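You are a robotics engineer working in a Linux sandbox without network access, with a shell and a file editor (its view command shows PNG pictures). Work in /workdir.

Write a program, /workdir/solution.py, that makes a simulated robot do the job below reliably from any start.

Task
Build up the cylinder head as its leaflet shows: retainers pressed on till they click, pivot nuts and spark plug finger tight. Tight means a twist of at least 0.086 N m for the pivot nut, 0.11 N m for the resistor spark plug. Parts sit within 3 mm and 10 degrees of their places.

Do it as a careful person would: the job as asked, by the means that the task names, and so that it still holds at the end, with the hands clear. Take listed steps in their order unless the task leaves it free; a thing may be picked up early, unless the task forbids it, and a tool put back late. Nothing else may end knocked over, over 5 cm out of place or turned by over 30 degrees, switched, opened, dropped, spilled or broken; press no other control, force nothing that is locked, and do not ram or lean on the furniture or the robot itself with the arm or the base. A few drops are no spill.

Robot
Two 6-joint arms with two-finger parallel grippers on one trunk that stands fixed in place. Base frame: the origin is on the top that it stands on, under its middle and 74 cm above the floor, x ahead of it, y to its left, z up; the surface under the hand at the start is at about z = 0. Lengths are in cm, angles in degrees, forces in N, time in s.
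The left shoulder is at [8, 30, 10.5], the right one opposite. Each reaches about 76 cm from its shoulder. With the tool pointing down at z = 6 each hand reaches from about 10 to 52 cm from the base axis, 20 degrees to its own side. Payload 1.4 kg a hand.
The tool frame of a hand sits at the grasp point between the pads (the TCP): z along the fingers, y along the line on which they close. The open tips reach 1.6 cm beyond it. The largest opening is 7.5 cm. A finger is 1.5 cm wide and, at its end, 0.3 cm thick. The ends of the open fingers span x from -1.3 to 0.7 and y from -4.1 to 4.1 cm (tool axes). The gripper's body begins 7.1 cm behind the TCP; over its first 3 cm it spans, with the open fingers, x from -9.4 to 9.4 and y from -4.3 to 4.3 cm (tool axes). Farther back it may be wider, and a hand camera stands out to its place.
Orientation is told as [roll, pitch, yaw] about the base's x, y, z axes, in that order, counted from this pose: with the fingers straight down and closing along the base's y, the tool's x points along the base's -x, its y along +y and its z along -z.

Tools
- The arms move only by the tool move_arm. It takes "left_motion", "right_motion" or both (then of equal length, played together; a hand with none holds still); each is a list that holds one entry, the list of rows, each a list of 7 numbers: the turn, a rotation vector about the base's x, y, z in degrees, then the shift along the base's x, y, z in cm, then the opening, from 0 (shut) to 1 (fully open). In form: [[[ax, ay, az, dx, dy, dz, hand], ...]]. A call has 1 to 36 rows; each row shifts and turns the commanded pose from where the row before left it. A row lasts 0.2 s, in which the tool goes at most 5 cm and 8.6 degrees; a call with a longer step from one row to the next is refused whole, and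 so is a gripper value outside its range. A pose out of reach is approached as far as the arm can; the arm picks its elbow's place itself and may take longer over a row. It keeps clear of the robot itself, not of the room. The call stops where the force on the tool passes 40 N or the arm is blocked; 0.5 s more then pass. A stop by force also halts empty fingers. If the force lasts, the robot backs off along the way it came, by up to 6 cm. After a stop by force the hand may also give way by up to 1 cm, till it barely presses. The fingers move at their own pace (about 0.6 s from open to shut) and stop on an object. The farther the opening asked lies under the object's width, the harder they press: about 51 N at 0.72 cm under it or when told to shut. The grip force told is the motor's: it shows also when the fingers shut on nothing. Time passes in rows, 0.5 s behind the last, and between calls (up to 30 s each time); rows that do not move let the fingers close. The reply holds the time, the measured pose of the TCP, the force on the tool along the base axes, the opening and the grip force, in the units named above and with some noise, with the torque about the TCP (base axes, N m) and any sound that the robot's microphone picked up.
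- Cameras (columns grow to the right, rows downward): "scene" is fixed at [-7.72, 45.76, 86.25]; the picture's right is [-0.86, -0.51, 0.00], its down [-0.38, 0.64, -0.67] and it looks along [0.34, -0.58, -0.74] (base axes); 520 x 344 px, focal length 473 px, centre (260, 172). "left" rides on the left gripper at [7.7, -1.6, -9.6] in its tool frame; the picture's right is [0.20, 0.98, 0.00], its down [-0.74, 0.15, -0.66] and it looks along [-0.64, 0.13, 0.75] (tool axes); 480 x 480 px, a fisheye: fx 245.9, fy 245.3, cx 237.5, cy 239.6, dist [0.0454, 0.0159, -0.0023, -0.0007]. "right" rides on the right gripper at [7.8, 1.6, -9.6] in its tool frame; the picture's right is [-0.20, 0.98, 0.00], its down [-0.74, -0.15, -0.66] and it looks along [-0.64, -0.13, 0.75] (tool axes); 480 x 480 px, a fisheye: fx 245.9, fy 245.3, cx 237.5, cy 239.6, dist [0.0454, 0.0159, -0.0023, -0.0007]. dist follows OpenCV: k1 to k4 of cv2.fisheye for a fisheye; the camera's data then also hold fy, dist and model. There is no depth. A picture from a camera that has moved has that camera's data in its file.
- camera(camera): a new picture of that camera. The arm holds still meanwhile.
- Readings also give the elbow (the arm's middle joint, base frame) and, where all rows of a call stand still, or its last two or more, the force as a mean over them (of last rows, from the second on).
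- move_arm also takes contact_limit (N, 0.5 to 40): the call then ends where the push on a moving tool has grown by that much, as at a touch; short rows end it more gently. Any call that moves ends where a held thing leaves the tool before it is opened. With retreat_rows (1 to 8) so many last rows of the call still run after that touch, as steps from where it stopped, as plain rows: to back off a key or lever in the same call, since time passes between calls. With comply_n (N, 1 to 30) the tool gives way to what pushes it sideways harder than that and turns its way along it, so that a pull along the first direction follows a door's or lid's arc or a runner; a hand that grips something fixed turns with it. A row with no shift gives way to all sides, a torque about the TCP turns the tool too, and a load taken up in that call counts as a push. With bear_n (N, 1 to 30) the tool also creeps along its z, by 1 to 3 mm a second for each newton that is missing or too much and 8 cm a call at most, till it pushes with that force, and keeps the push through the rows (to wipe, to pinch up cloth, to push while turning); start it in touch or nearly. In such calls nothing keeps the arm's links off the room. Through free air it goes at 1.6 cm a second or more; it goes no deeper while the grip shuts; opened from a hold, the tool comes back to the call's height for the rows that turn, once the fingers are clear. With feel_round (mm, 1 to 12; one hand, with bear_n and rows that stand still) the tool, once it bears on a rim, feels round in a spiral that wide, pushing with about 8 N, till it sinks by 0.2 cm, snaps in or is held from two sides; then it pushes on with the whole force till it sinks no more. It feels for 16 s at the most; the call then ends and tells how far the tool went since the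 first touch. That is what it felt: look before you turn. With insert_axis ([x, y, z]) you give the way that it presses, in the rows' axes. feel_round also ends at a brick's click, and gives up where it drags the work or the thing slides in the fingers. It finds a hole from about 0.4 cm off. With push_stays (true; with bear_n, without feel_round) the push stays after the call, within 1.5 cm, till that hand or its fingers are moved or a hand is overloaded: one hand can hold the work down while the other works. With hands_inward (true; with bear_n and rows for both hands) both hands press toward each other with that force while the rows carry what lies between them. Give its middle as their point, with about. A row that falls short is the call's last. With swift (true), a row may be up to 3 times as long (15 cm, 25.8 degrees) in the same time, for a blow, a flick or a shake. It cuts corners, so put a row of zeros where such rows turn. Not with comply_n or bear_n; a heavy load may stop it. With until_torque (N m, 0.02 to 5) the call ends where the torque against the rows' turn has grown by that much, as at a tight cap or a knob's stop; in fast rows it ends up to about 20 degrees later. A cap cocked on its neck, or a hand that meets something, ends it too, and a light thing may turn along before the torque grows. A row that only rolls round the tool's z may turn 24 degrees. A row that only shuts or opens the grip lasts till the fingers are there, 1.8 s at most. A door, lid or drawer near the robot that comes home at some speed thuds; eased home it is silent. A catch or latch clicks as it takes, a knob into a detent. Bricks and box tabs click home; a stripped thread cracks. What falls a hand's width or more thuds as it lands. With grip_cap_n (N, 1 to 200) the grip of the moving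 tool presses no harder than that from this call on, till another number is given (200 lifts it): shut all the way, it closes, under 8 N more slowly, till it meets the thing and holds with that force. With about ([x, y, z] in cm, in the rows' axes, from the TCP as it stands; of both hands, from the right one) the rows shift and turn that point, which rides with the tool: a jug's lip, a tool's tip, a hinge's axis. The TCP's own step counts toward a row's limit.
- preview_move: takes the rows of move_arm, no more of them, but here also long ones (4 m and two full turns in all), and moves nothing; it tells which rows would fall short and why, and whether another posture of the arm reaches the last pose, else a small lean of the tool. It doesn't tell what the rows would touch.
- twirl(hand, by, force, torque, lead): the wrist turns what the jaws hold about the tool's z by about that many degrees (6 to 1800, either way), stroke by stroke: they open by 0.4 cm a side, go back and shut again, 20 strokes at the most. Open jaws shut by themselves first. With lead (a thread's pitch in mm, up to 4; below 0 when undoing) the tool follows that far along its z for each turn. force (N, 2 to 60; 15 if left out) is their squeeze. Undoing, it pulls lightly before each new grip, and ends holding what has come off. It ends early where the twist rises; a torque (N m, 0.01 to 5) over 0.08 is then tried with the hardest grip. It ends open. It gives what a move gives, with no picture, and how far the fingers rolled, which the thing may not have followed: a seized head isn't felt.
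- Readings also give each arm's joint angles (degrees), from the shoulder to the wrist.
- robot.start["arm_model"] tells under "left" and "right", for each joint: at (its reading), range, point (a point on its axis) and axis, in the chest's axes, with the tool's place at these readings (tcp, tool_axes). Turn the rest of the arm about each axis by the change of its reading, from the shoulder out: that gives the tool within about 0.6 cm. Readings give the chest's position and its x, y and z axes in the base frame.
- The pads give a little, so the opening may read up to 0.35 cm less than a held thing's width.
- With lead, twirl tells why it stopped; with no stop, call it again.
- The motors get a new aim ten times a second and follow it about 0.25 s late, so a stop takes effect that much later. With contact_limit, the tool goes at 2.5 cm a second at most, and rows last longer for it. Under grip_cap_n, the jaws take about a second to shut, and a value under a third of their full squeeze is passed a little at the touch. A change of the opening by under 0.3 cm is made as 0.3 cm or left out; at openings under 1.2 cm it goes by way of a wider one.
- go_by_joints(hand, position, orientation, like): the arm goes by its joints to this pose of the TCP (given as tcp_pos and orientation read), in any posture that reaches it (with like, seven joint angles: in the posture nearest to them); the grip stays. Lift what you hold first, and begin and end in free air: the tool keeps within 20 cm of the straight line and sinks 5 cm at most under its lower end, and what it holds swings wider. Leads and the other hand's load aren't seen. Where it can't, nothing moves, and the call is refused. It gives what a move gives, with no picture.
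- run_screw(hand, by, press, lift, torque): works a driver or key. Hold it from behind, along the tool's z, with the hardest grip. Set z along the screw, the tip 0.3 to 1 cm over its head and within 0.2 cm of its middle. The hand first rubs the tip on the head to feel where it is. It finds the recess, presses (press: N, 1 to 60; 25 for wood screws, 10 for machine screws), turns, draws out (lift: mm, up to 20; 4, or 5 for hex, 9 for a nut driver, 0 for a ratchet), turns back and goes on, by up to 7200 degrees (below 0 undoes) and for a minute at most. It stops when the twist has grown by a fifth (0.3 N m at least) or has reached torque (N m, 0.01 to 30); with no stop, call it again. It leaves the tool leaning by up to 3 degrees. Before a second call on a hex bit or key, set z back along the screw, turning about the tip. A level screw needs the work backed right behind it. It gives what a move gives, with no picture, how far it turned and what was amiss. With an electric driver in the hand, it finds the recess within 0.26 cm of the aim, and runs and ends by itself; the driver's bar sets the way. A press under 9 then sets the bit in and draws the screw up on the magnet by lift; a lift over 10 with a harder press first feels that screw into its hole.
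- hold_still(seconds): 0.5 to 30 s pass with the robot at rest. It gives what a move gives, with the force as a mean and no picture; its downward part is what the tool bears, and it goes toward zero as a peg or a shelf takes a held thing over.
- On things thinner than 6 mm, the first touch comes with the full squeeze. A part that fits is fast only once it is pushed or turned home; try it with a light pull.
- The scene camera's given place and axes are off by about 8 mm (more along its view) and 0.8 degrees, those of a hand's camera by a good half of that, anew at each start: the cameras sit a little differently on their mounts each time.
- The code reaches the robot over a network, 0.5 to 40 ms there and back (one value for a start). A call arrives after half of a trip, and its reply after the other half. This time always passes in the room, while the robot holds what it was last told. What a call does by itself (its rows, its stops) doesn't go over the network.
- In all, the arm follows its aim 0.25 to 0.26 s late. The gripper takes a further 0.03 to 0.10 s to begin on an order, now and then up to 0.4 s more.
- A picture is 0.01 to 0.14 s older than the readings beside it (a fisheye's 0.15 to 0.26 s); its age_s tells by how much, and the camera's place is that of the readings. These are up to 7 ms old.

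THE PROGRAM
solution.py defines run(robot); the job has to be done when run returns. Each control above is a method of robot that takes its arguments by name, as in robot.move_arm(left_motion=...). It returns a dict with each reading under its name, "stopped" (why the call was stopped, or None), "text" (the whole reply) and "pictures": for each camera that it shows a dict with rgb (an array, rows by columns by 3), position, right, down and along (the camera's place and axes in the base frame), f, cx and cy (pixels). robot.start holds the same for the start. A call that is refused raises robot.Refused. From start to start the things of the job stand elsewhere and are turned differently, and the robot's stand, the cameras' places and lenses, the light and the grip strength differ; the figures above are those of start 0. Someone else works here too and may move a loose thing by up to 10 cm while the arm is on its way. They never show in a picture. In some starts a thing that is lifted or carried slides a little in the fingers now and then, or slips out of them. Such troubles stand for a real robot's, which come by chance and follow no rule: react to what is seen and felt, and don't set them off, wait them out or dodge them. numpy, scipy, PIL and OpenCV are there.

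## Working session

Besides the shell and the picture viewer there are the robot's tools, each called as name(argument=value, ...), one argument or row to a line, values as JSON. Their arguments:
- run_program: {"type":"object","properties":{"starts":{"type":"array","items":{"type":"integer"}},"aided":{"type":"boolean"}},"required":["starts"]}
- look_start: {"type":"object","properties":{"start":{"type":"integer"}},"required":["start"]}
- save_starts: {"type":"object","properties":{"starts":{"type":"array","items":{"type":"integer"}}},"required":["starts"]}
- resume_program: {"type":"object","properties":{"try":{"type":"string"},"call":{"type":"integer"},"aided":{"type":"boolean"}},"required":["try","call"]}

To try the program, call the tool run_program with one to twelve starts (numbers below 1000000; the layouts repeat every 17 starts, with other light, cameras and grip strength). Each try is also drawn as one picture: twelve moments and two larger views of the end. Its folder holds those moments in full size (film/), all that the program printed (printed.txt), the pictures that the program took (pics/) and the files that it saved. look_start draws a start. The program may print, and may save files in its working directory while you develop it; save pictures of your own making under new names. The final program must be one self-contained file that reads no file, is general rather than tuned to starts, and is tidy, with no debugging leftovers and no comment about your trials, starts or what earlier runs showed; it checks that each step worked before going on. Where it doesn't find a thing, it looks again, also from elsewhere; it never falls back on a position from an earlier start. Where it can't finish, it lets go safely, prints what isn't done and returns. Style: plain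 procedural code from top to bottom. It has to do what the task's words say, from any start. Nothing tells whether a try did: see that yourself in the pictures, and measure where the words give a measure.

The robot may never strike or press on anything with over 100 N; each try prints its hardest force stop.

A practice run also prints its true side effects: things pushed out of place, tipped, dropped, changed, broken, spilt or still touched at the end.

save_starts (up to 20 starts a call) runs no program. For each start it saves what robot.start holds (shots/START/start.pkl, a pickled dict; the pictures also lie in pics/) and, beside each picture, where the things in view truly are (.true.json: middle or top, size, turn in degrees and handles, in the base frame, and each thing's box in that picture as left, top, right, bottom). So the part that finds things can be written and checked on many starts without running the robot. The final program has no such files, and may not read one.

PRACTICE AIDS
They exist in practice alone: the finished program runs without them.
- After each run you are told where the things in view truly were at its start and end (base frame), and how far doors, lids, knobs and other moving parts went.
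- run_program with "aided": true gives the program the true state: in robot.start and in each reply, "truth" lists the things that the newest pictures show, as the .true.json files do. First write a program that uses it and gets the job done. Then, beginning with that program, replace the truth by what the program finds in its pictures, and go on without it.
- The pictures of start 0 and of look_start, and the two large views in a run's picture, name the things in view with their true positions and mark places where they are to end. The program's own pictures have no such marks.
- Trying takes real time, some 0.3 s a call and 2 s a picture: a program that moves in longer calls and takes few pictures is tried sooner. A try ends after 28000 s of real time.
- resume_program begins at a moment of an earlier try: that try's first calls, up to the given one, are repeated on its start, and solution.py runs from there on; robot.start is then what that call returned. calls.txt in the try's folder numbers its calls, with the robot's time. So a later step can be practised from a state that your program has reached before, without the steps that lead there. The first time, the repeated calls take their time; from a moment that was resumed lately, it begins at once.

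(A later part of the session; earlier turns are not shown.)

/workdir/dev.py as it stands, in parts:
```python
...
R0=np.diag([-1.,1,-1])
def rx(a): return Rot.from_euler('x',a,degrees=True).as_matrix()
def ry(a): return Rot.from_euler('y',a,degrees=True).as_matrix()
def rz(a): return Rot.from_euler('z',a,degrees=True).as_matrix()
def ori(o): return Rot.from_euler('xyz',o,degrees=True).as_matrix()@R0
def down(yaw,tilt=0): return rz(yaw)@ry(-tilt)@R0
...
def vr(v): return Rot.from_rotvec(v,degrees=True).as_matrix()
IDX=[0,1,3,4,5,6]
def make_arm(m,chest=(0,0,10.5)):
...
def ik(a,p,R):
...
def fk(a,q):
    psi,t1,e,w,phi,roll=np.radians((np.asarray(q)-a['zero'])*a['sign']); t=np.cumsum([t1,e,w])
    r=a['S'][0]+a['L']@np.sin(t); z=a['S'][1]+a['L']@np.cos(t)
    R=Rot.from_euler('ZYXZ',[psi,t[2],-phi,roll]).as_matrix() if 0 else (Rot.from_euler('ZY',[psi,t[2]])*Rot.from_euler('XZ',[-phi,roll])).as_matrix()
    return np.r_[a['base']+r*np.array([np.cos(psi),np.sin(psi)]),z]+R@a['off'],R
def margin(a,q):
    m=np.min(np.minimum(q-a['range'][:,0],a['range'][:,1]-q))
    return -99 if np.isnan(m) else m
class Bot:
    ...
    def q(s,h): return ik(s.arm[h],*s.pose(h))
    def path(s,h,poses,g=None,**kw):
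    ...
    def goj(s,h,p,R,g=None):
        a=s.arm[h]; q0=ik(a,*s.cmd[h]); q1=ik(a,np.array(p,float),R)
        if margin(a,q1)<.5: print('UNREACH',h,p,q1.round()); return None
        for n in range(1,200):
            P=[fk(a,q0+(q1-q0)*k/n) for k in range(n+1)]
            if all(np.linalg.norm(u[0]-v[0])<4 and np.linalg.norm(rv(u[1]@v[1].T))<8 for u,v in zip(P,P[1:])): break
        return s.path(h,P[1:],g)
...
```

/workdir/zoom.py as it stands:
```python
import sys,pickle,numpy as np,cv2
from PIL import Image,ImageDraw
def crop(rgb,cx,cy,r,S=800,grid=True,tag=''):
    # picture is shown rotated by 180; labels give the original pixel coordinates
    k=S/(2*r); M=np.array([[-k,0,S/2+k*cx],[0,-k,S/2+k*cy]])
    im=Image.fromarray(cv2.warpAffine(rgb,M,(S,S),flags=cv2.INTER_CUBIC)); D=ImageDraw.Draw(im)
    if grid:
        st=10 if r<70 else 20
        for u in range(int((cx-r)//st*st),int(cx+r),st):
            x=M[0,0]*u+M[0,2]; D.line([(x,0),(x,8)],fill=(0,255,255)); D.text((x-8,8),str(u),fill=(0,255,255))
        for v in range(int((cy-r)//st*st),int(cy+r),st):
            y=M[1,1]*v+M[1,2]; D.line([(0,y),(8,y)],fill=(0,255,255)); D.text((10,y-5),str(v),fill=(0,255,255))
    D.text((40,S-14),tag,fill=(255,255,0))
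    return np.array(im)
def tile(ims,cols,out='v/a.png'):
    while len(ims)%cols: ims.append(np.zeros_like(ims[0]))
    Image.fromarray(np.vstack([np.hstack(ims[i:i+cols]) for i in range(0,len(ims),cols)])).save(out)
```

```bash
cd /workdir && time python3 cal2.py; python3 -c "
import pickle
D=pickle.load(open('runs/006_start16/data.pkl','rb'))
p=D['pics'][30]; print({k:v for k,v in p.items() if k not in('rgb','truth','cmd')})
d=pickle.load(open('shots/0/start.pkl','rb')); print(d['arm_model']['left']); print(d['arm_model'].keys())
"
```

```text
left [0.69 0.72 0.67 0.74 0.72 0.67 0.73 0.7  0.62 0.7  0.72 0.73 0.68 0.72 0.76 0.73 0.71 0.75 0.7  0.72 0.7  0.7  0.75 0.7 ]
 rms 5.31 [0.19 0.11 0.18 0.3  0.53 0.41] x [ 0.44 -1.46  1.66 -1.81 -0.7   1.07] []
g rms 3.51 [0.11 0.13 0.08 0.39 0.46 0.48] x [ 0.41 -2.79  2.48 -2.17 -0.77  1.02] [ 0.14 -0.1   0.55  1.86 19.86]
b rms 4.75 [0.18 0.1  0.17 0.26 0.52 0.43] x [ 0.46 -1.43  1.55 -1.72 -0.67  1.16] [-0.01 -0.01 -0.04 -0.02 -0.15 -0.27]
t rms 4.34 [0.16 0.09 0.15 0.3  0.61 0.35] x [ 0.46 -0.99  1.9  -2.24 -0.7   0.55] [-0.05 -0.07 -0.46 -0.18 -0.23 -0.55]
w rms 2.89 [0.08 0.08 0.07 0.19 0.26 0.17] x [-0.09 -1.09  0.19 -1.86 -1.    0.92] [-0.84  0.5   0.08  1.12  0.25  0.1 ]
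gb rms 3.3 [0.11 0.11 0.09 0.38 0.46 0.44] x [ 0.43 -2.78  1.63 -2.08 -0.74  1.09] [ 0.15  0.03  0.48  1.95 13.3  -0.05 -0.06 -0.05 -0.   -0.03 -0.14]
gw rms 2.62 [0.08 0.07 0.06 0.21 0.3  0.19] x [-0.11 -1.75  0.76 -2.08 -0.97  0.88] [ 0.07  0.    0.39  0.79  9.85 -0.65  0.25  0.04  0.83 -0.01  0.1 ]
gbt rms 2.7 [0.11 0.1  0.08 0.32 0.45 0.35] x [ 0.37 -2.62  2.13 -2.   -0.83  0.52] [ 0.14 -0.08  0.7   2.45 -2.12 -0.09 -0.07 -0.04 -0.01 -0.09 -0.07 -0.06 -0.1   0.01 -0.26 -0.3  -0.5 ]
gbtw rms 1.76 [0.06 0.05 0.06 0.18 0.3  0.14] x [-0.08 -1.45 -1.1  -1.15 -0.97  0.48] [ 0.07  0.18  0.16  0.98 -4.43 -0.12 -0.05 -0.02 -0.01 -0.1  -0.06 -0.07 -0.02 -0.17  0.01 -0.18 -0.48 -0.54  0.18 -0.41  0.73 -0.15  0.08]
right [0.67 0.72 0.67 0.65 0.68 0.7  0.77 0.67 0.68 0.67 0.73 0.69 0.62 0.63 0.68 0.74 0.73 0.68 0.72 0.73 0.67 0.7  0.7  0.65]
 rms 9.39 [0.37 0.27 0.18 0.59 0.83 0.73] x [-0.8   1.68 -0.58  2.82  2.98 -1.36] []
g rms 6.58 [0.2  0.27 0.11 0.52 0.44 0.82] x [-0.88  4.64 -3.48  4.19  2.81 -1.32] [ -0.21   0.16  -0.14  -2.06 -16.45]
b rms 9.16 [0.34 0.26 0.17 0.56 0.75 0.75] x [-0.79  1.85 -0.81  2.97  2.94 -1.36] [-0.11 -0.03  0.08  0.07 -0.03  0.02]
t rms 8.13 [0.3  0.27 0.19 0.83 0.99 0.6 ] x [-0.76  0.7  -0.34  2.85  3.02 -0.74] [-0.08 -0.03  0.61 -0.21  1.   -0.74]
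w rms 2.67 [0.08 0.1  0.1  0.26 0.26 0.14] x [ 0.19 -0.78  0.7   4.26  2.31 -0.61] [ 1.94  0.14 -0.18 -0.96 -0.    0.18]
gb rms 6.49 [0.19 0.27 0.12 0.51 0.44 0.82] x [-0.88  4.72 -2.61  4.14  2.8  -1.31] [ -0.21  -0.     0.02  -2.09 -21.36  -0.03   0.01   0.09   0.05  -0.04  -0.16]
gw rms 2.36 [0.07 0.09 0.09 0.28 0.3  0.15] x [ 0.18 -1.3  -0.86  4.87  2.32 -0.59] [ 0.06  0.24  0.16  0.83 -3.24  2.19  0.4  -0.5  -0.66 -0.27  0.19]
gbt rms 5.73 [0.18 0.24 0.09 0.49 0.44 0.55] x [-0.96  4.27 -2.89  3.81  2.85 -0.8 ] [-0.18  0.12 -0.21 -3.17  4.59 -0.05 -0.05  0.05  0.04 -0.02 -0.15  0.09 -0.04 -0.08 -0.46  0.35 -0.79]
gbtw rms 2.09 [0.07 0.08 0.08 0.26 0.3  0.12] x [ 0.13 -1.32 -0.85  5.05  2.34 -0.35] [ 0.06  0.21 -0.06  0.16 -1.52 -0.08 -0.03 -0.   -0.01 -0.03 -0.02  0.02 -0.04 -0.25 -0.12 -0.05 -0.35  2.14  0.45 -0.71 -0.82 -0.12  0.13]
{'position': array([31.04, 19.12, 24.73]), 'right': array([ 0.9971, -0.0574,  0.049 ]), 'down': array([-0.0669, -0.3702,  0.9266]), 'along': array([-0.035 , -0.9272, -0.3731]), 'f': 245.9, 'cx': 237.5, 'cy': 239.6, 'fy': 245.3, 'dist': array([ 0.0454,  0.0159, -0.0023, -0.0007]), 'model': 'fisheye', 'age_s': 0.247, 'cam': 'left', 'tag': 'cal', 'r': {'stopped': None, 'text': "time_s: 100.9\nleft_tcp_pos: [30.67, 7.61, 19.79]\nleft_orientation: [8.9, -25.8, -107.7]\nleft_force: [1.4, -2.1, 0.5]\nleft_mean force: [1.46, -1.56, 0.93]\nleft_wrist_torque: [-0.02, -0.05, -0.02]\nleft_grip_width: 7.49\nleft_grasp_force: 0.1\nleft_joint angles: [38.7, 2.3, 0.0, 86.2, 73.0, 69.8, -63.6]\nleft_elbow: [8.39, 28.11, 36.91]\nright_tcp_pos: [23.87, -19.98, 23.93]\nright_orientation: [-0.3, -34.5, 0.8]\nright_force: [0.4, 0.0, -0.4]\nright_mean force: [0.0, -0.05, 0.46]\nright_wrist_torque: [0.0, 0.04, -0.01]\nright_grip_width: 7.49\nright_grasp_force: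 0.0\nright_joint angles: [39.6, -26.3, 0.0, 100.4, 78.0, 111.0, 33.7]\nright_elbow: [-1.51, -36.18, 34.21]\nleft joints allow a turn about the tool's z of: [50.0, -190.0]\nchest position: [-0.01, 0.0, 10.51]\nchest axes: [[1.0, 0.0, 0.0], [0.0, 1.0, 0.0], [0.0, 0.0, 1.0]]", 'time_s': 100.9, 'left_tcp_pos': [30.67, 7.61, 19.79], 'left_orientation': [8.9, -25.8, -107.7], 'left_force': [1.4, -2.1, 0.5], 'left_mean force': [1.46, -1.56, 0.93], 'left_wrist_torque': [-0.02, -0.05, -0.02], 'left_grip_width': 7.49, 'left_grasp_force': 0.1, 'left_joint angles': [38.7, 2.3, 0.0, 86.2, 73.0, 69.8, -63.6], 'left_elbow': [8.39, 28.11, 36.91], 'right_tcp_pos': [23.87, -19.98, 23.93], 'right_orientation': [-0.3, -34.5, 0.8], 'right_force': [0.4, 0.0, -0.4], 'right_mean force': [0.0, -0.05, 0.46], 'right_wrist_torque': [0.0, 0.04, -0.01], 'right_grip_width': 7.49, 'right_grasp_force': 0.0, 'right_joint angles': [39.6, -26.3, 0.0, 100.4, 78.0, 111.0, 33.7], 'right_elbow': [-1.51, -36.18, 34.21], "left joints allow a turn about the tool's z of": [50.0, -190.0], 'chest position': [-0.01, 0.0, 10.51], 'chest axes': [[1.0, 0.0, 0.0], [0.0, 1.0, 0.0], [0.0, 0.0, 1.0]], 'truth': [{'name': 'push rod guide', 'centre': [44.1, 26.2, 0.8], 'size': [6.6, 4.0, 1.6], 'yaw': -78.0, 'tilt': 0, 'foot_top_z': [0.0, 1.7]}, {'name': 'valve spring', 'centre': [37.4, 10.0, 1.5], 'size': [2.1, 2.1, 3.0], 'yaw': 28.0, 'tilt': 0, 'foot_top_z': [0.0, 3.0]}, {'name': 'push rod', 'centre': [41.1, -14.7, 6.1], 'size': [0.6, 0.6, 11.5], 'yaw': -90.0, 'tilt': 2, 'foot_top_z': [0.4, 11.9]}, {'name': 'rocker arm', 'centre': [32.7, -19.8, 0.9], 'size': [1.9, 6.2, 1.7], 'yaw': -93.0, 'tilt': 0, 'foot_top_z': [0.0, 1.7]}, {'name': 'valve spring', 'centre': [23.8, 16.6, 1.5], 'size': [2.1, 2.1, 3.0], 'yaw': 40.0, 'tilt': 0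, 'foot_top_z': [0.0, 3.0]}, {'name': 'push rod', 'centre': [41.1, -19.1, 6.1], 'size': [0.6, 0.6, 11.5], 'yaw': -90.0, 'tilt': 2, 'foot_top_z': [0.4, 11.9]}, {'name': 'rocker arm', 'centre': [30.9, -40.3, 0.9], 'size': [1.9, 6.2, 1.7], 'yaw': -129.0, 'tilt': 0, 'foot_top_z': [0.0, 1.7]}, {'name': 'spring retainer', 'centre': [49.8, 2.4, 0.5], 'size': [2.2, 2.2, 0.9], 'yaw': 77.0, 'tilt': 0, 'foot_top_z': [0.0, 0.9]}, {'name': 'pivot nut', 'centre': [20.5, -25.6, 0.8], 'size': [1.7, 1.5, 2.3], 'yaw': 84.0, 'tilt': 90, 'foot_top_z': [0.0, 1.5]}, {'name': 'spring retainer', 'centre': [45.3, 12.4, 0.5], 'size': [2.2, 2.2, 0.9], 'yaw': 100.0, 'tilt': 0, 'foot_top_z': [0.0, 0.9]}, {'name': 'pivot nut', 'centre': [46.1, -6.8, 0.8], 'size': [1.7, 1.5, 2.3], 'yaw': 151.0, 'tilt': 90, 'foot_top_z': [0.0, 1.5]}, {'name': 'resistor spark plug', 'centre': [32.5, -24.6, 0.9], 'size': [2.2, 2.0, 7.3], 'yaw': -161.0, 'tilt': 92, 'foot_top_z': [-0.1, 2.0]}, {'name': 'cylinder head leaflet', 'centre': [66.0, -4.2, 13.3], 'size': [42.0, 19.3, 26.5], 'yaw': -98.0, 'tilt': 0, 'foot_top_z': [0.0, 26.5]}]}}
{'at': [0.52, 25.33, 0.0, 74.63, 80.76, 89.57, 0.7], 'range': [[-148.0, 173.0], [-88.0, 118.0], [0.0, 0.0], [2.0, 175.0], [-88.0, 88.0], [2.0, 178.0], [-118.0, 118.0]], 'point': [[6.0, 30.0, -4.09], [8.0, 29.98, 0.0], [8.0, 29.98, 0.0], [19.29, 29.88, 23.87], [44.46, 29.65, 25.54], [48.32, 29.62, 18.09], [44.32, 29.63, 14.61]], 'axis': [[0.0, 0.0, -1.0], [0.009, 1.0, 0.0], [0.0, 0.0, 0.0], [0.009, 1.0, 0.0], [0.009, 1.0, 0.0], [0.9999, -0.009, -0.0125], [0.0126, 0.0073, 0.9999]], 'slides': [False, False, False, False, False, False, False], 'tcp': [39.76, 29.52, 1.57], 'tool_axes': [[-0.9999, -0.0033, 0.0126], [-0.0033, 1.0, -0.0073], [-0.0126, -0.0073, -0.9999]]}
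dict_keys(['left', 'right'])
real	0m19.877s
user	0m21.716s
sys	0m0.707s
```

```bash
cd /workdir
cat > solution.py <<'EOF'
import sys; sys.path.insert(0,'/workdir')
from dev import *
np.set_printoptions(precision=2,suppress=True,linewidth=170)
def run(robot):
    b=Bot(robot); rng=np.random.default_rng(0); out=[]
    for h in ('left','right'):
        a=b.arm[h]; s=1 if h=='left' else -1
        p=[30.,30.*s,20.]; o=[0.,-20.,0.]
        b.r=robot.go_by_joints(hand=h,position=p,orientation=o,like=b.r[h+'_joint angles']); print(b.r['text']); b.cmd[h]=(np.array(p),ori(o))
        n=0
        while n<70:
            az=rng.uniform(-40,60)*s; r=rng.uniform(15,48)
            R=rz(az+rng.uniform(-110,110))@ry(-rng.uniform(-15,40))@rx(rng.uniform(-25,25))@R0
            p=np.r_[a['base']+r*np.array([np.cos(np.radians(az)),np.sin(np.radians(az))]),rng.uniform(8,26)]
            if n%3: 
                p=b.cmd[h][0]+rng.normal(0,1.5,3); R=vr(rng.normal(0,3,3))@b.cmd[h][1]
            if p[0]>44 or margin(a,ik(a,p,R))<5: continue
            q0=ik(a,*b.cmd[h]); q1=ik(a,p,R); P=[fk(a,q0+(q1-q0)*k/20) for k in range(21)]
            if min(min(x[2],(x+Q@[7.7,0,-9.6])[2]-2)-(9 if x[1]*s<28 else 0) for x,Q in P)<8 or max(x[0] for x,Q in P)>45: continue
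            r0=b.q(h); b.goj(h,p,R); out.append((h,r0,q0,ik(a,*b.cmd[h]),b.q(h),b.r[h+'_force'],b.r[h+'_joint angles'])); n+=1
        b.goj(h,[30,30*s,24],down(0,30))
    pickle.dump(out,open('o.pkl','wb'))
EOF
```

```text
(no output)
```

run_program(
  starts=[16,3],
  aided=true,
)

```text
start 16: the program ran to its end; ended at 205 s after 144 calls; force stops 0; side effects: none; picture: runs/009_start16/film.png
truly, at the start (base frame, cm): push rod guide middle [44.1, 26.2, 0.8], turned -78.0 degrees; valve spring middle [37.4, 10.0, 1.5], turned 28.0 degrees; push rod middle [41.1, -14.7, 6.1], turned -90.0 degrees; rocker arm middle [32.7, -19.8, 0.9], turned -93.0 degrees; valve spring middle [23.8, 16.6, 1.5], turned 40.0 degrees; push rod middle [41.1, -19.1, 6.1], turned -90.0 degrees; rocker arm middle [30.9, -40.3, 0.9], turned -129.0 degrees; spring retainer middle [49.8, 2.4, 0.5], turned 77.0 degrees; pivot nut middle [20.5, -25.6, 0.8], turned 84.0 degrees; spring retainer middle [45.3, 12.4, 0.5], turned 100.0 degrees; pivot nut middle [46.1, -6.8, 0.8], turned 151.0 degrees; resistor spark plug middle [32.5, -24.6, 0.9], turned -161.0 degrees; cylinder head leaflet middle [66.0, -4.2, 13.3], turned -98.0 degrees
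truly, at the end (base frame, cm): push rod guide middle [44.1, 26.2, 0.8], turned -78.0 degrees; valve spring middle [37.4, 10.0, 1.5], turned 28.0 degrees; push rod middle [41.1, -14.7, 6.1], turned -90.0 degrees; rocker arm middle [32.7, -19.8, 0.9], turned -93.0 degrees; valve spring middle [23.8, 16.6, 1.5], turned 40.0 degrees; push rod middle [41.1, -19.1, 6.1], turned -90.0 degrees; rocker arm middle [30.9, -40.3, 0.9], turned -129.0 degrees; spring retainer middle [49.8, 2.4, 0.5], turned 77.0 degrees; pivot nut middle [20.5, -25.6, 0.8], turned 84.0 degrees; spring retainer middle [45.3, 12.4, 0.5], turned 100.0 degrees; pivot nut middle [46.1, -6.8, 0.8], turned 151.0 degrees; resistor spark plug middle [32.5, -24.6, 0.9], turned -161.0 degrees
time_s: 1.2
left_tcp_pos: [30.13, 29.87, 20.29]
left_orientation: [-0.2, -20.7, 0.0]
left_force: [0.8, -0.6, 2.0]
left_wrist_torque: [-0.03, 0.01, 0.05]
left_grip_width: 7.49
left_grasp_force: 0.1
left_joint angles: [0.2, -13.4, 0.0, 98.4, 74.3, 89.9, 0.2]
left_elbow: [1.9, 29.99, 36.2]
right_tcp_pos: [39.88, -29.54, 12.09]
right_orientation: [0.5, 1.0, -0.1]
right_force: [0.5, 0.3, 1.0]
right_wrist_torque: [0.06, -0.03, 0.03]
right_grip_width: 7.49
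right_grasp_force: 0.1
right_joint angles: [0.5, 25.9, 0.0, 73.7, 81.3, 89.5, 0.6]
right_elbow: [19.51, -29.9, 34.2]
chest position: [-0.01, 0.0, 10.51]
chest axes: [[1.0, 0.0001, 0.0], [-0.0001, 1.0, 0.0], [0.0, 0.0, 1.0]]
time_s: 104.8
left_tcp_pos: [30.51, 30.11, 24.0]
left_orientation: [0.6, -30.4, -0.7]
left_force: [1.2, -0.8, 1.0]
left_wrist_torque: [0.01, -0.03, 0.01]
left_grip_width: 7.49
left_grasp_force: 0.0
left_joint angles: [0.0, -18.5, 0.0, 95.4, 72.7, 90.2, -0.6]
left_elbow: [-0.42, 29.99, 35.49]
right_tcp_pos: [29.77, -29.87, 20.17]
right_orientation: [0.3, -19.6, -0.1]
right_force: [1.7, -0.3, 1.5]
right_wrist_torque: [0.04, 0.0, 0.03]
right_grip_width: 7.49
right_grasp_force: 0.1
right_joint angles: [0.1, -13.2, 0.0, 98.2, 75.4, 89.7, 0.2]
right_elbow: [2.01, -30.01, 36.21]
chest position: [-0.01, 0.0, 10.51]
chest axes: [[1.0, -0.0001, 0.0], [0.0001, 1.0, 0.0], [0.0, 0.0, 1.0]]
   ! ["right hand out of reach, approached as far as the arm can: row 12 (row 12: the arm would meet the robot's body; short by 0.5 cm and 8.0 degrees)"]
   ! ["right hand out of reach, approached as far as the arm can: row 1 (row 1: the arm would meet the robot's body; short by 2.9 cm and 5.0 degrees)"]
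   ! ["right hand out of reach, approached as far as the arm can: row 1 (row 1: the arm would meet the robot's body; short by 1.4 cm and 5.0 degrees)"]

start 3: the program ran to its end; ended at 203 s after 144 calls; force stops 0; side effects: none; picture: runs/009_start3/film.png
truly, at the start (base frame, cm): push rod guide middle [4.9, -10.8, 0.8], turned -6.0 degrees; valve spring middle [10.8, -1.4, 1.5], turned 171.0 degrees; push rod middle [31.1, -24.7, 6.1], turned -90.0 degrees; rocker arm middle [12.4, -17.7, 0.9], turned -19.0 degrees; valve spring middle [37.0, -9.1, 1.5], turned 74.0 degrees; push rod middle [31.1, -29.1, 6.1], turned -90.0 degrees; rocker arm middle [18.5, 12.5, 0.9], turned -148.0 degrees; spring retainer middle [15.0, -1.7, 0.5], turned -69.0 degrees; pivot nut middle [16.0, -27.2, 0.8], turned 143.0 degrees; spring retainer middle [37.9, -4.3, 0.5], turned -82.0 degrees; pivot nut middle [26.0, -36.3, 0.8], turned -28.0 degrees; resistor spark plug middle [36.1, -25.3, 0.9], turned -7.0 degrees; cylinder head leaflet middle [54.2, -12.2, 13.3], turned -97.0 degrees
truly, at the end (base frame, cm): push rod guide middle [4.9, -10.8, 0.8], turned -6.0 degrees; valve spring middle [10.8, -1.4, 1.5], turned 171.0 degrees; push rod middle [31.1, -24.7, 6.1], turned -90.0 degrees; rocker arm middle [12.4, -17.7, 0.9], turned -19.0 degrees; valve spring middle [37.0, -9.1, 1.5], turned 74.0 degrees; push rod middle [30.7, -29.0, 6.1], turned -96.0 degrees; spring retainer middle [15.0, -1.7, 0.5], turned -69.0 degrees; pivot nut middle [16.0, -27.2, 0.8], turned 143.0 degrees; spring retainer middle [37.9, -4.3, 0.5], turned -82.0 degrees; pivot nut middle [26.0, -36.3, 0.8], turned -28.0 degrees; resistor spark plug middle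 [36.1, -25.3, 0.9], turned -7.0 degrees; cylinder head leaflet middle [54.2, -12.2, 13.3], turned -97.0 degrees
time_s: 1.2
left_tcp_pos: [30.16, 29.8, 20.3]
left_orientation: [-0.3, -20.7, -0.1]
left_force: [-0.9, 0.4, 0.3]
left_wrist_torque: [-0.05, -0.01, 0.01]
left_grip_width: 7.5
left_grasp_force: 0.0
left_joint angles: [0.3, -13.3, 0.0, 98.3, 74.4, 89.8, 0.1]
left_elbow: [1.89, 30.02, 36.19]
right_tcp_pos: [39.52, -29.5, 12.04]
right_orientation: [0.4, 2.1, -0.1]
right_force: [-0.5, -0.8, 0.3]
right_wrist_torque: [0.03, -0.01, -0.01]
right_grip_width: 7.5
right_grasp_force: 0.0
right_joint angles: [0.6, 26.2, 0.0, 73.7, 82.1, 89.6, 0.7]
right_elbow: [19.6, -29.91, 34.2]
chest position: [0.01, 0.02, 10.5]
chest axes: [[1.0, 0.0001, 0.0], [-0.0001, 1.0, 0.0], [0.0, 0.0, 1.0]]
time_s: 104.1
left_tcp_pos: [30.42, 30.21, 24.36]
left_orientation: [0.4, -30.7, -0.3]
left_force: [1.2, -1.1, 0.9]
left_wrist_torque: [0.0, -0.04, -0.01]
left_grip_width: 7.5
left_grasp_force: 0.2
left_joint angles: [-0.4, -18.5, 0.0, 94.5, 73.3, 90.0, -0.6]
left_elbow: [-0.39, 29.99, 35.5]
right_tcp_pos: [30.12, -29.8, 20.28]
right_orientation: [0.4, -20.3, -0.2]
right_force: [0.4, -0.1, 0.5]
right_wrist_torque: [0.02, -0.07, -0.02]
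right_grip_width: 7.5
right_grasp_force: 0.1
right_joint angles: [0.3, -13.0, 0.0, 98.0, 74.7, 89.8, 0.5]
right_elbow: [2.1, -29.99, 36.2]
chest position: [0.01, 0.02, 10.5]
chest axes: [[1.0, -0.0001, 0.0], [0.0001, 1.0, 0.0], [0.0, 0.0, 1.0]]
   ! ["right hand out of reach, approached as far as the arm can: row 12 (row 12: the arm would meet the robot's body; short by 0.5 cm and 8.0 degrees)"]
   ! ["right hand out of reach, approached as far as the arm can: row 1 (row 1: the arm would meet the robot's body; short by 2.8 cm and 5.0 degrees)"]
   ! ["right hand out of reach, approached as far as the arm can: row 1 (row 1: the arm would meet the robot's body; short by 1.5 cm and 5.0 degrees)"]
```

```bash
cd /workdir && python3 -c "
import pickle,numpy as np,kin
from dev import *
np.set_printoptions(precision=2,suppress=True,linewidth=170)
for s in (16,3):
  o=pickle.load(open(f'runs/009_start{s}/o.pkl','rb'))
  for h in ('left','right'):
    a=make_arm(kin.AM[h])
    O=[x for x in o if x[0]==h and abs(x[3]-x[4]).max()<3]
    r0,c0,c1,r1=[np.array([x[k] for x in O]) for k in (1,2,3,4)]; J=np.array([x[6] for x in O])[:,IDX]
    print(s,h,len(O),'ik-vs-read',(J-r1).mean(0),(J-r1).std(0))
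    e=c1-r1; d=r1-r0; sg=np.sign(c1-r0)
    t=np.radians((r1-a['zero'])*a['sign']); t=np.cumsum(t[:,1:4],1)
    for j in range(6):
      big=abs(d[:,j])>12; mid=(abs(d[:,j])>1)&~big; m=big|mid
      A=np.c_[np.ones(len(e)),np.sign(d[:,j])*big,np.sign(d[:,j])*mid,np.sin(t)][m]
      x=np.linalg.lstsq(A,e[m,j],rcond=None)[0]; x2=np.linalg.lstsq(A[:,:3],e[m,j],rcond=None)[0]
      print('  ',j,x,(A@x-e[m,j]).std().round(2),x2,(A[:,:3]@x2-e[m,j]).std().round(2))
for i,x in enumerate(o):
    if abs(x[3]-x[4]).max()>2: print(i,x[0],x[3],x[4],fk(a,x[3])[0],fk(a,x[4])[0],fk(a,x[4])[1].T)
"
```

```text
16 left 70 ik-vs-read [ 0.    0.    0.01 -0.   -0.    0.01] [0.04 0.04 0.06 0.06 0.04 0.05]
   0 [-2.67  0.42  0.31 -0.03  2.65  0.18] 0.18 [-0.02  0.39  0.33] 0.19
   1 [ 1.96  0.58  0.58 -0.27 -2.05 -0.05] 0.31 [-0.06  0.5   0.57] 0.33
   2 [ 1.21  0.65  0.67  0.25 -1.22 -0.15] 0.28 [-0.02  0.6   0.64] 0.29
   3 [-1.17  0.51  0.47  0.01  1.16  0.08] 0.23 [-0.01  0.5   0.46] 0.23
   4 [-0.87  0.44  0.39  0.04  0.85  0.2 ] 0.17 [0.01 0.44 0.39] 0.18
   5 [-1.93  0.35  0.46  0.05  1.88  0.16] 0.22 [-0.05  0.38  0.48] 0.22
16 right 70 ik-vs-read [ 0.01 -0.01  0.02 -0.01  0.01 -0.  ] [0.06 0.05 0.05 0.06 0.05 0.05]
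   0 [-1.62  0.29  0.27  0.29  1.52  0.33] 0.21 [-0.1   0.26  0.2 ] 0.24
   1 [ 1.89  0.5   0.38  0.34 -1.87  0.25] 0.27 [0.08 0.55 0.42] 0.3
   2 [ 1.25  0.57  0.46 -0.24 -1.91  0.24] 0.33 [-0.5   0.65  0.47] 0.35
   3 [-2.52  0.34  0.45  0.08  3.06 -0.2 ] 0.31 [0.4  0.32 0.45] 0.33
   4 [-1.87  0.5   0.43 -0.05  1.96 -0.07] 0.22 [0.03 0.52 0.42] 0.22
   5 [-1.02  0.18  0.13  0.37  0.46  0.91] 0.38 [-0.39  0.27  0.12] 0.42
3 left 70 ik-vs-read [ 0.   -0.01  0.01 -0.02  0.01  0.01] [0.05 0.04 0.05 0.05 0.05 0.06]
   0 [-3.21  0.49  0.3   0.32  3.05  0.52] 0.29 [-0.09  0.47  0.35] 0.32
   1 [ 3.74  0.73  0.57 -0.48 -3.9   0.12] 0.28 [-0.06  0.58  0.54] 0.37
   2 [-4.67  0.7   0.52  0.41  4.84 -0.04] 0.44 [0.09 0.62 0.5 ] 0.49
   3 [ 0.45  0.52  0.3  -0.18 -0.54  0.02] 0.31 [-0.09  0.52  0.3 ] 0.32
   4 [-0.43  0.5   0.48  0.25  0.38  0.18] 0.21 [0.   0.51 0.48] 0.22
   5 [-1.16  0.24  0.33  0.57  0.85  0.66] 0.29 [-0.14  0.34  0.38] 0.33
3 right 70 ik-vs-read [-0.   -0.03  0.02 -0.   -0.01 -0.01] [0.06 0.05 0.06 0.05 0.05 0.07]
   0 [-3.28  0.12  0.37 -0.11  4.08 -0.75] 0.46 [0.51 0.12 0.34] 0.5
   1 [ 2.17  0.61  0.39 -0.04 -2.01 -0.04] 0.46 [0.2  0.58 0.39] 0.46
   2 [ 2.18  0.6   0.56 -0.41 -3.07  0.84] 0.54 [-0.5   0.74  0.59] 0.6
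   3 [-3.48  0.22  0.39  0.12  3.89 -0.11] 0.49 [0.27 0.19 0.4 ] 0.51
   4 [-2.22  0.46  0.48 -0.17  2.41  0.37] 0.27 [0.28 0.5  0.46] 0.29
   5 [-0.83  0.41  0.41 -0.11  1.26 -0.74] 0.35 [0.2  0.35 0.41] 0.38
24 left [-30.45  12.32  88.39  69.05  99.2   49.13] [-30.6   13.92  86.31  70.29  99.45  49.56] [ 35.91 -46.85  13.16] [ 36.19 -47.19  13.19] [[-0.15  0.96 -0.23]
 [ 0.99  0.16  0.02]
 [ 0.06 -0.22 -0.97]]
```

```bash
cd /workdir && python3 -c "
import pickle
for r in ('005_start6','005_start0','004_start1'):
    P=pickle.load(open(f'runs/{r}/data.pkl','rb'))['pics']; print(r,[(i,p['tag']) for i,p in enumerate(P)])
"
```

```text
005_start6 [(0, 'pivot nut(0, 38)'), (1, 'pivot nut(-50, 38)'), (2, 'pivot nut(-100, 38)'), (3, 'pivot nut(0, 8)'), (4, 'rocker arm(0, 38)'), (5, 'rocker arm(-45, 38)'), (6, 'rocker arm(90, 38)'), (7, 'rocker arm(50, 38)'), (8, 'rocker arm(0, 8)'), (9, 'resistor spark plug(-26, 38)'), (10, 'resistor spark plug(-60, 38)'), (11, 'resistor spark plug(80, 38)'), (12, 'resistor spark plug(-26, 8)'), (13, 'g1'), (14, 'g0.6'), (15, 'g0.3'), (16, 'g0'), (17, 'valve spring(-90, 38)'), (18, 'valve spring(-90, 8)'), (19, 'spring retainer(-70, 38)'), (20, 'spring retainer(-70, 8)')]
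005_start0 [(0, 'push rod guide(38, 38)'), (1, 'push rod guide(80, 38)'), (2, 'push rod guide(128, 38)'), (3, 'push rod guide(-30, 38)'), (4, 'push rod guide(38, 8)')]
004_start1 [(0, ''), (1, '([36, 18, 19], 0, 18)'), (2, '([33, 18, 18], 0, 12)'), (3, '([30, 18, 17], 0, 6)'), (4, '([38, 18, 20], 0, 25)'), (5, '([42, 18, 21], 0, 30)'), (6, '([35, 12, 18], -60, 14)'), (7, '([35, 17, 17.5], -90, 8)'), (8, '([35, 22, 17.5], -90, 8)'), (9, '([35, 20, 17.5], 70, 8)'), (10, '([35, 14, 17.5], 70, 8)'), (11, '([38, 24, 18], 40, 15)'), (12, '([57, 30, 26], 65)'), (13, '([57, 22, 26], 65)'), (14, '([57, 14, 26], 65)'), (15, '([57, 8, 26], 65)')]
```

```bash
cd /workdir && python3 -c "
import pickle
from zoom import *
P=pickle.load(open('runs/005_start6/data.pkl','rb'))['pics']; G=pickle.load(open('runs/005_start0/data.pkl','rb'))['pics']; H=pickle.load(open('runs/004_start1/data.pkl','rb'))['pics']
tile([crop(p['rgb'],240,240,r,400,False) for p,r in ((P[17],70),(P[18],70),(P[19],70),(P[20],70),(P[3],70),(P[8],90),(P[12],100),(G[4],100),(H[2],200),(H[6],240),(H[7],240),(H[9],240))],4)
"
```

```text
(no output)
```

View /workdir/v/a.png

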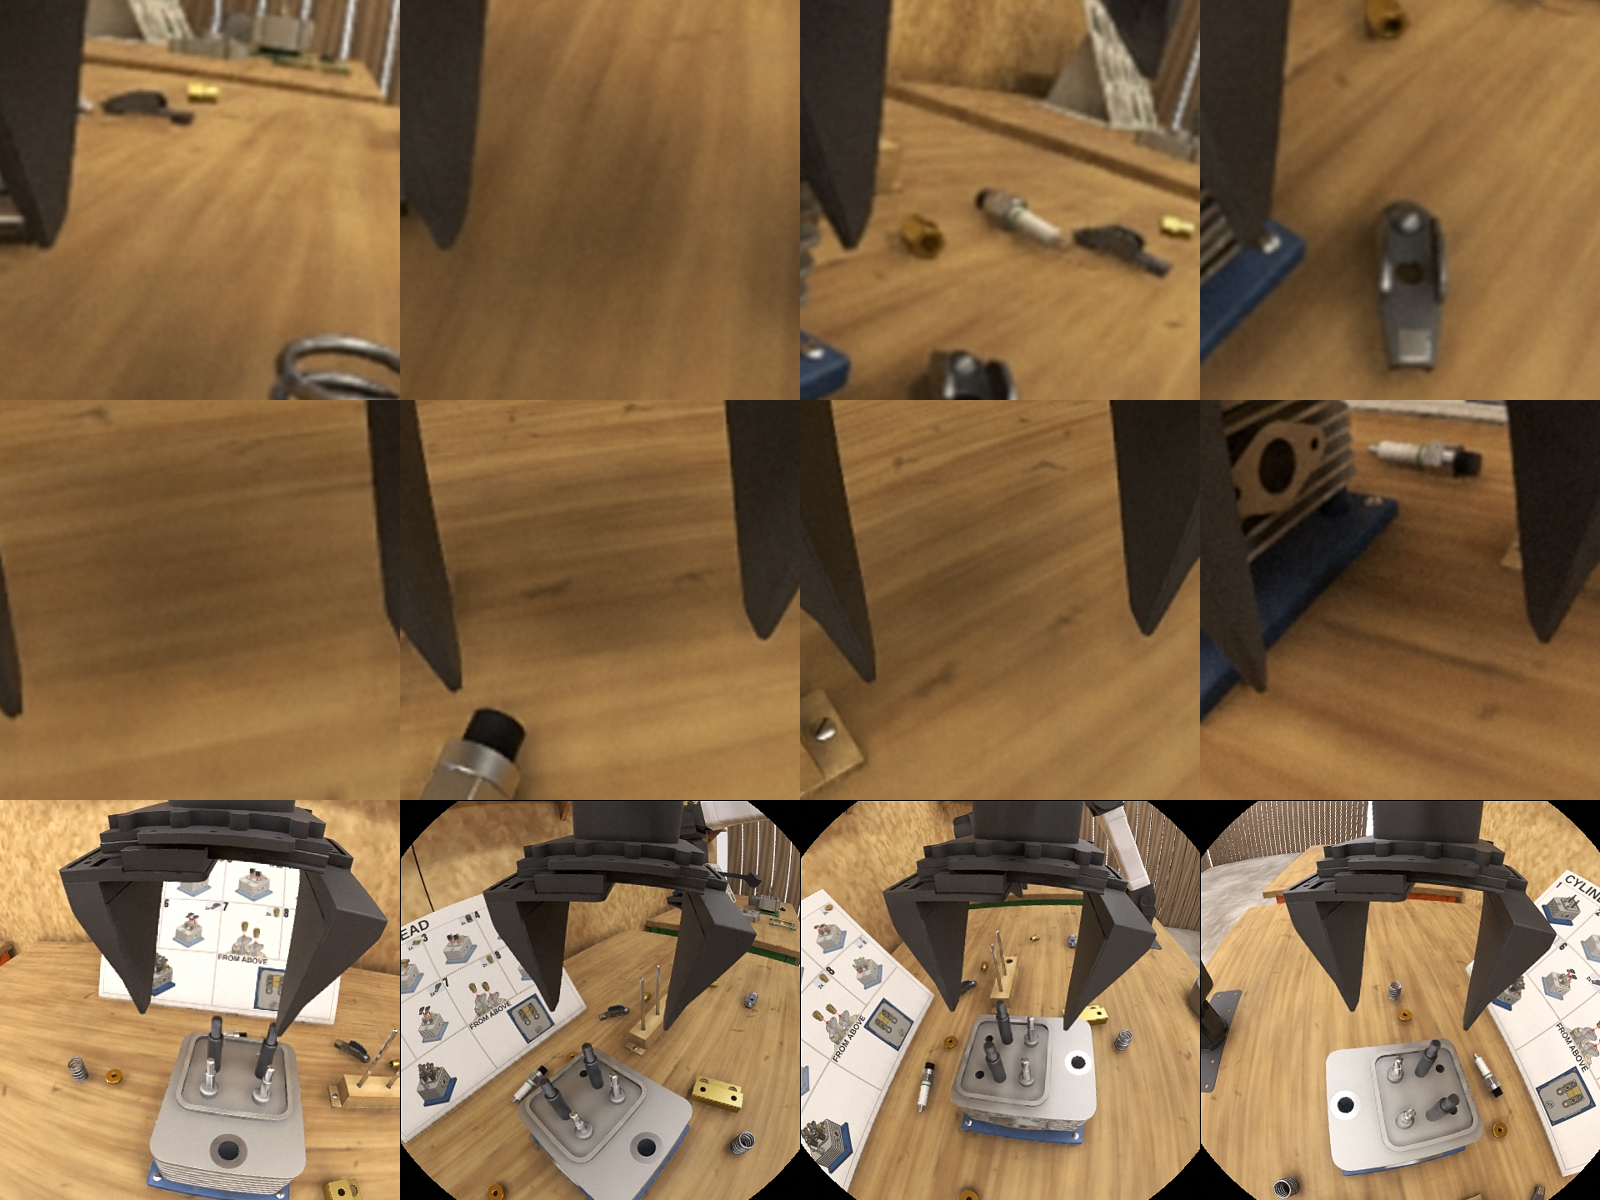

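```bash
cd /workdir && python3 -c "
import pickle
from zoom import *
P=pickle.load(open('runs/005_start6/data.pkl','rb'))['pics']; H=pickle.load(open('runs/004_start1/data.pkl','rb'))['pics']
tile([crop(p['rgb'],x,y,r,400,True) for p,x,y,r in ((P[17],185,150,50),(P[18],200,120,70),(P[19],220,150,50),(P[20],210,110,70),(H[7],240,290,55),(H[6],185,255,55),(H[2],70,170,55),(P[12],260,130,70))],4)
"
```

```text
(no output)
```

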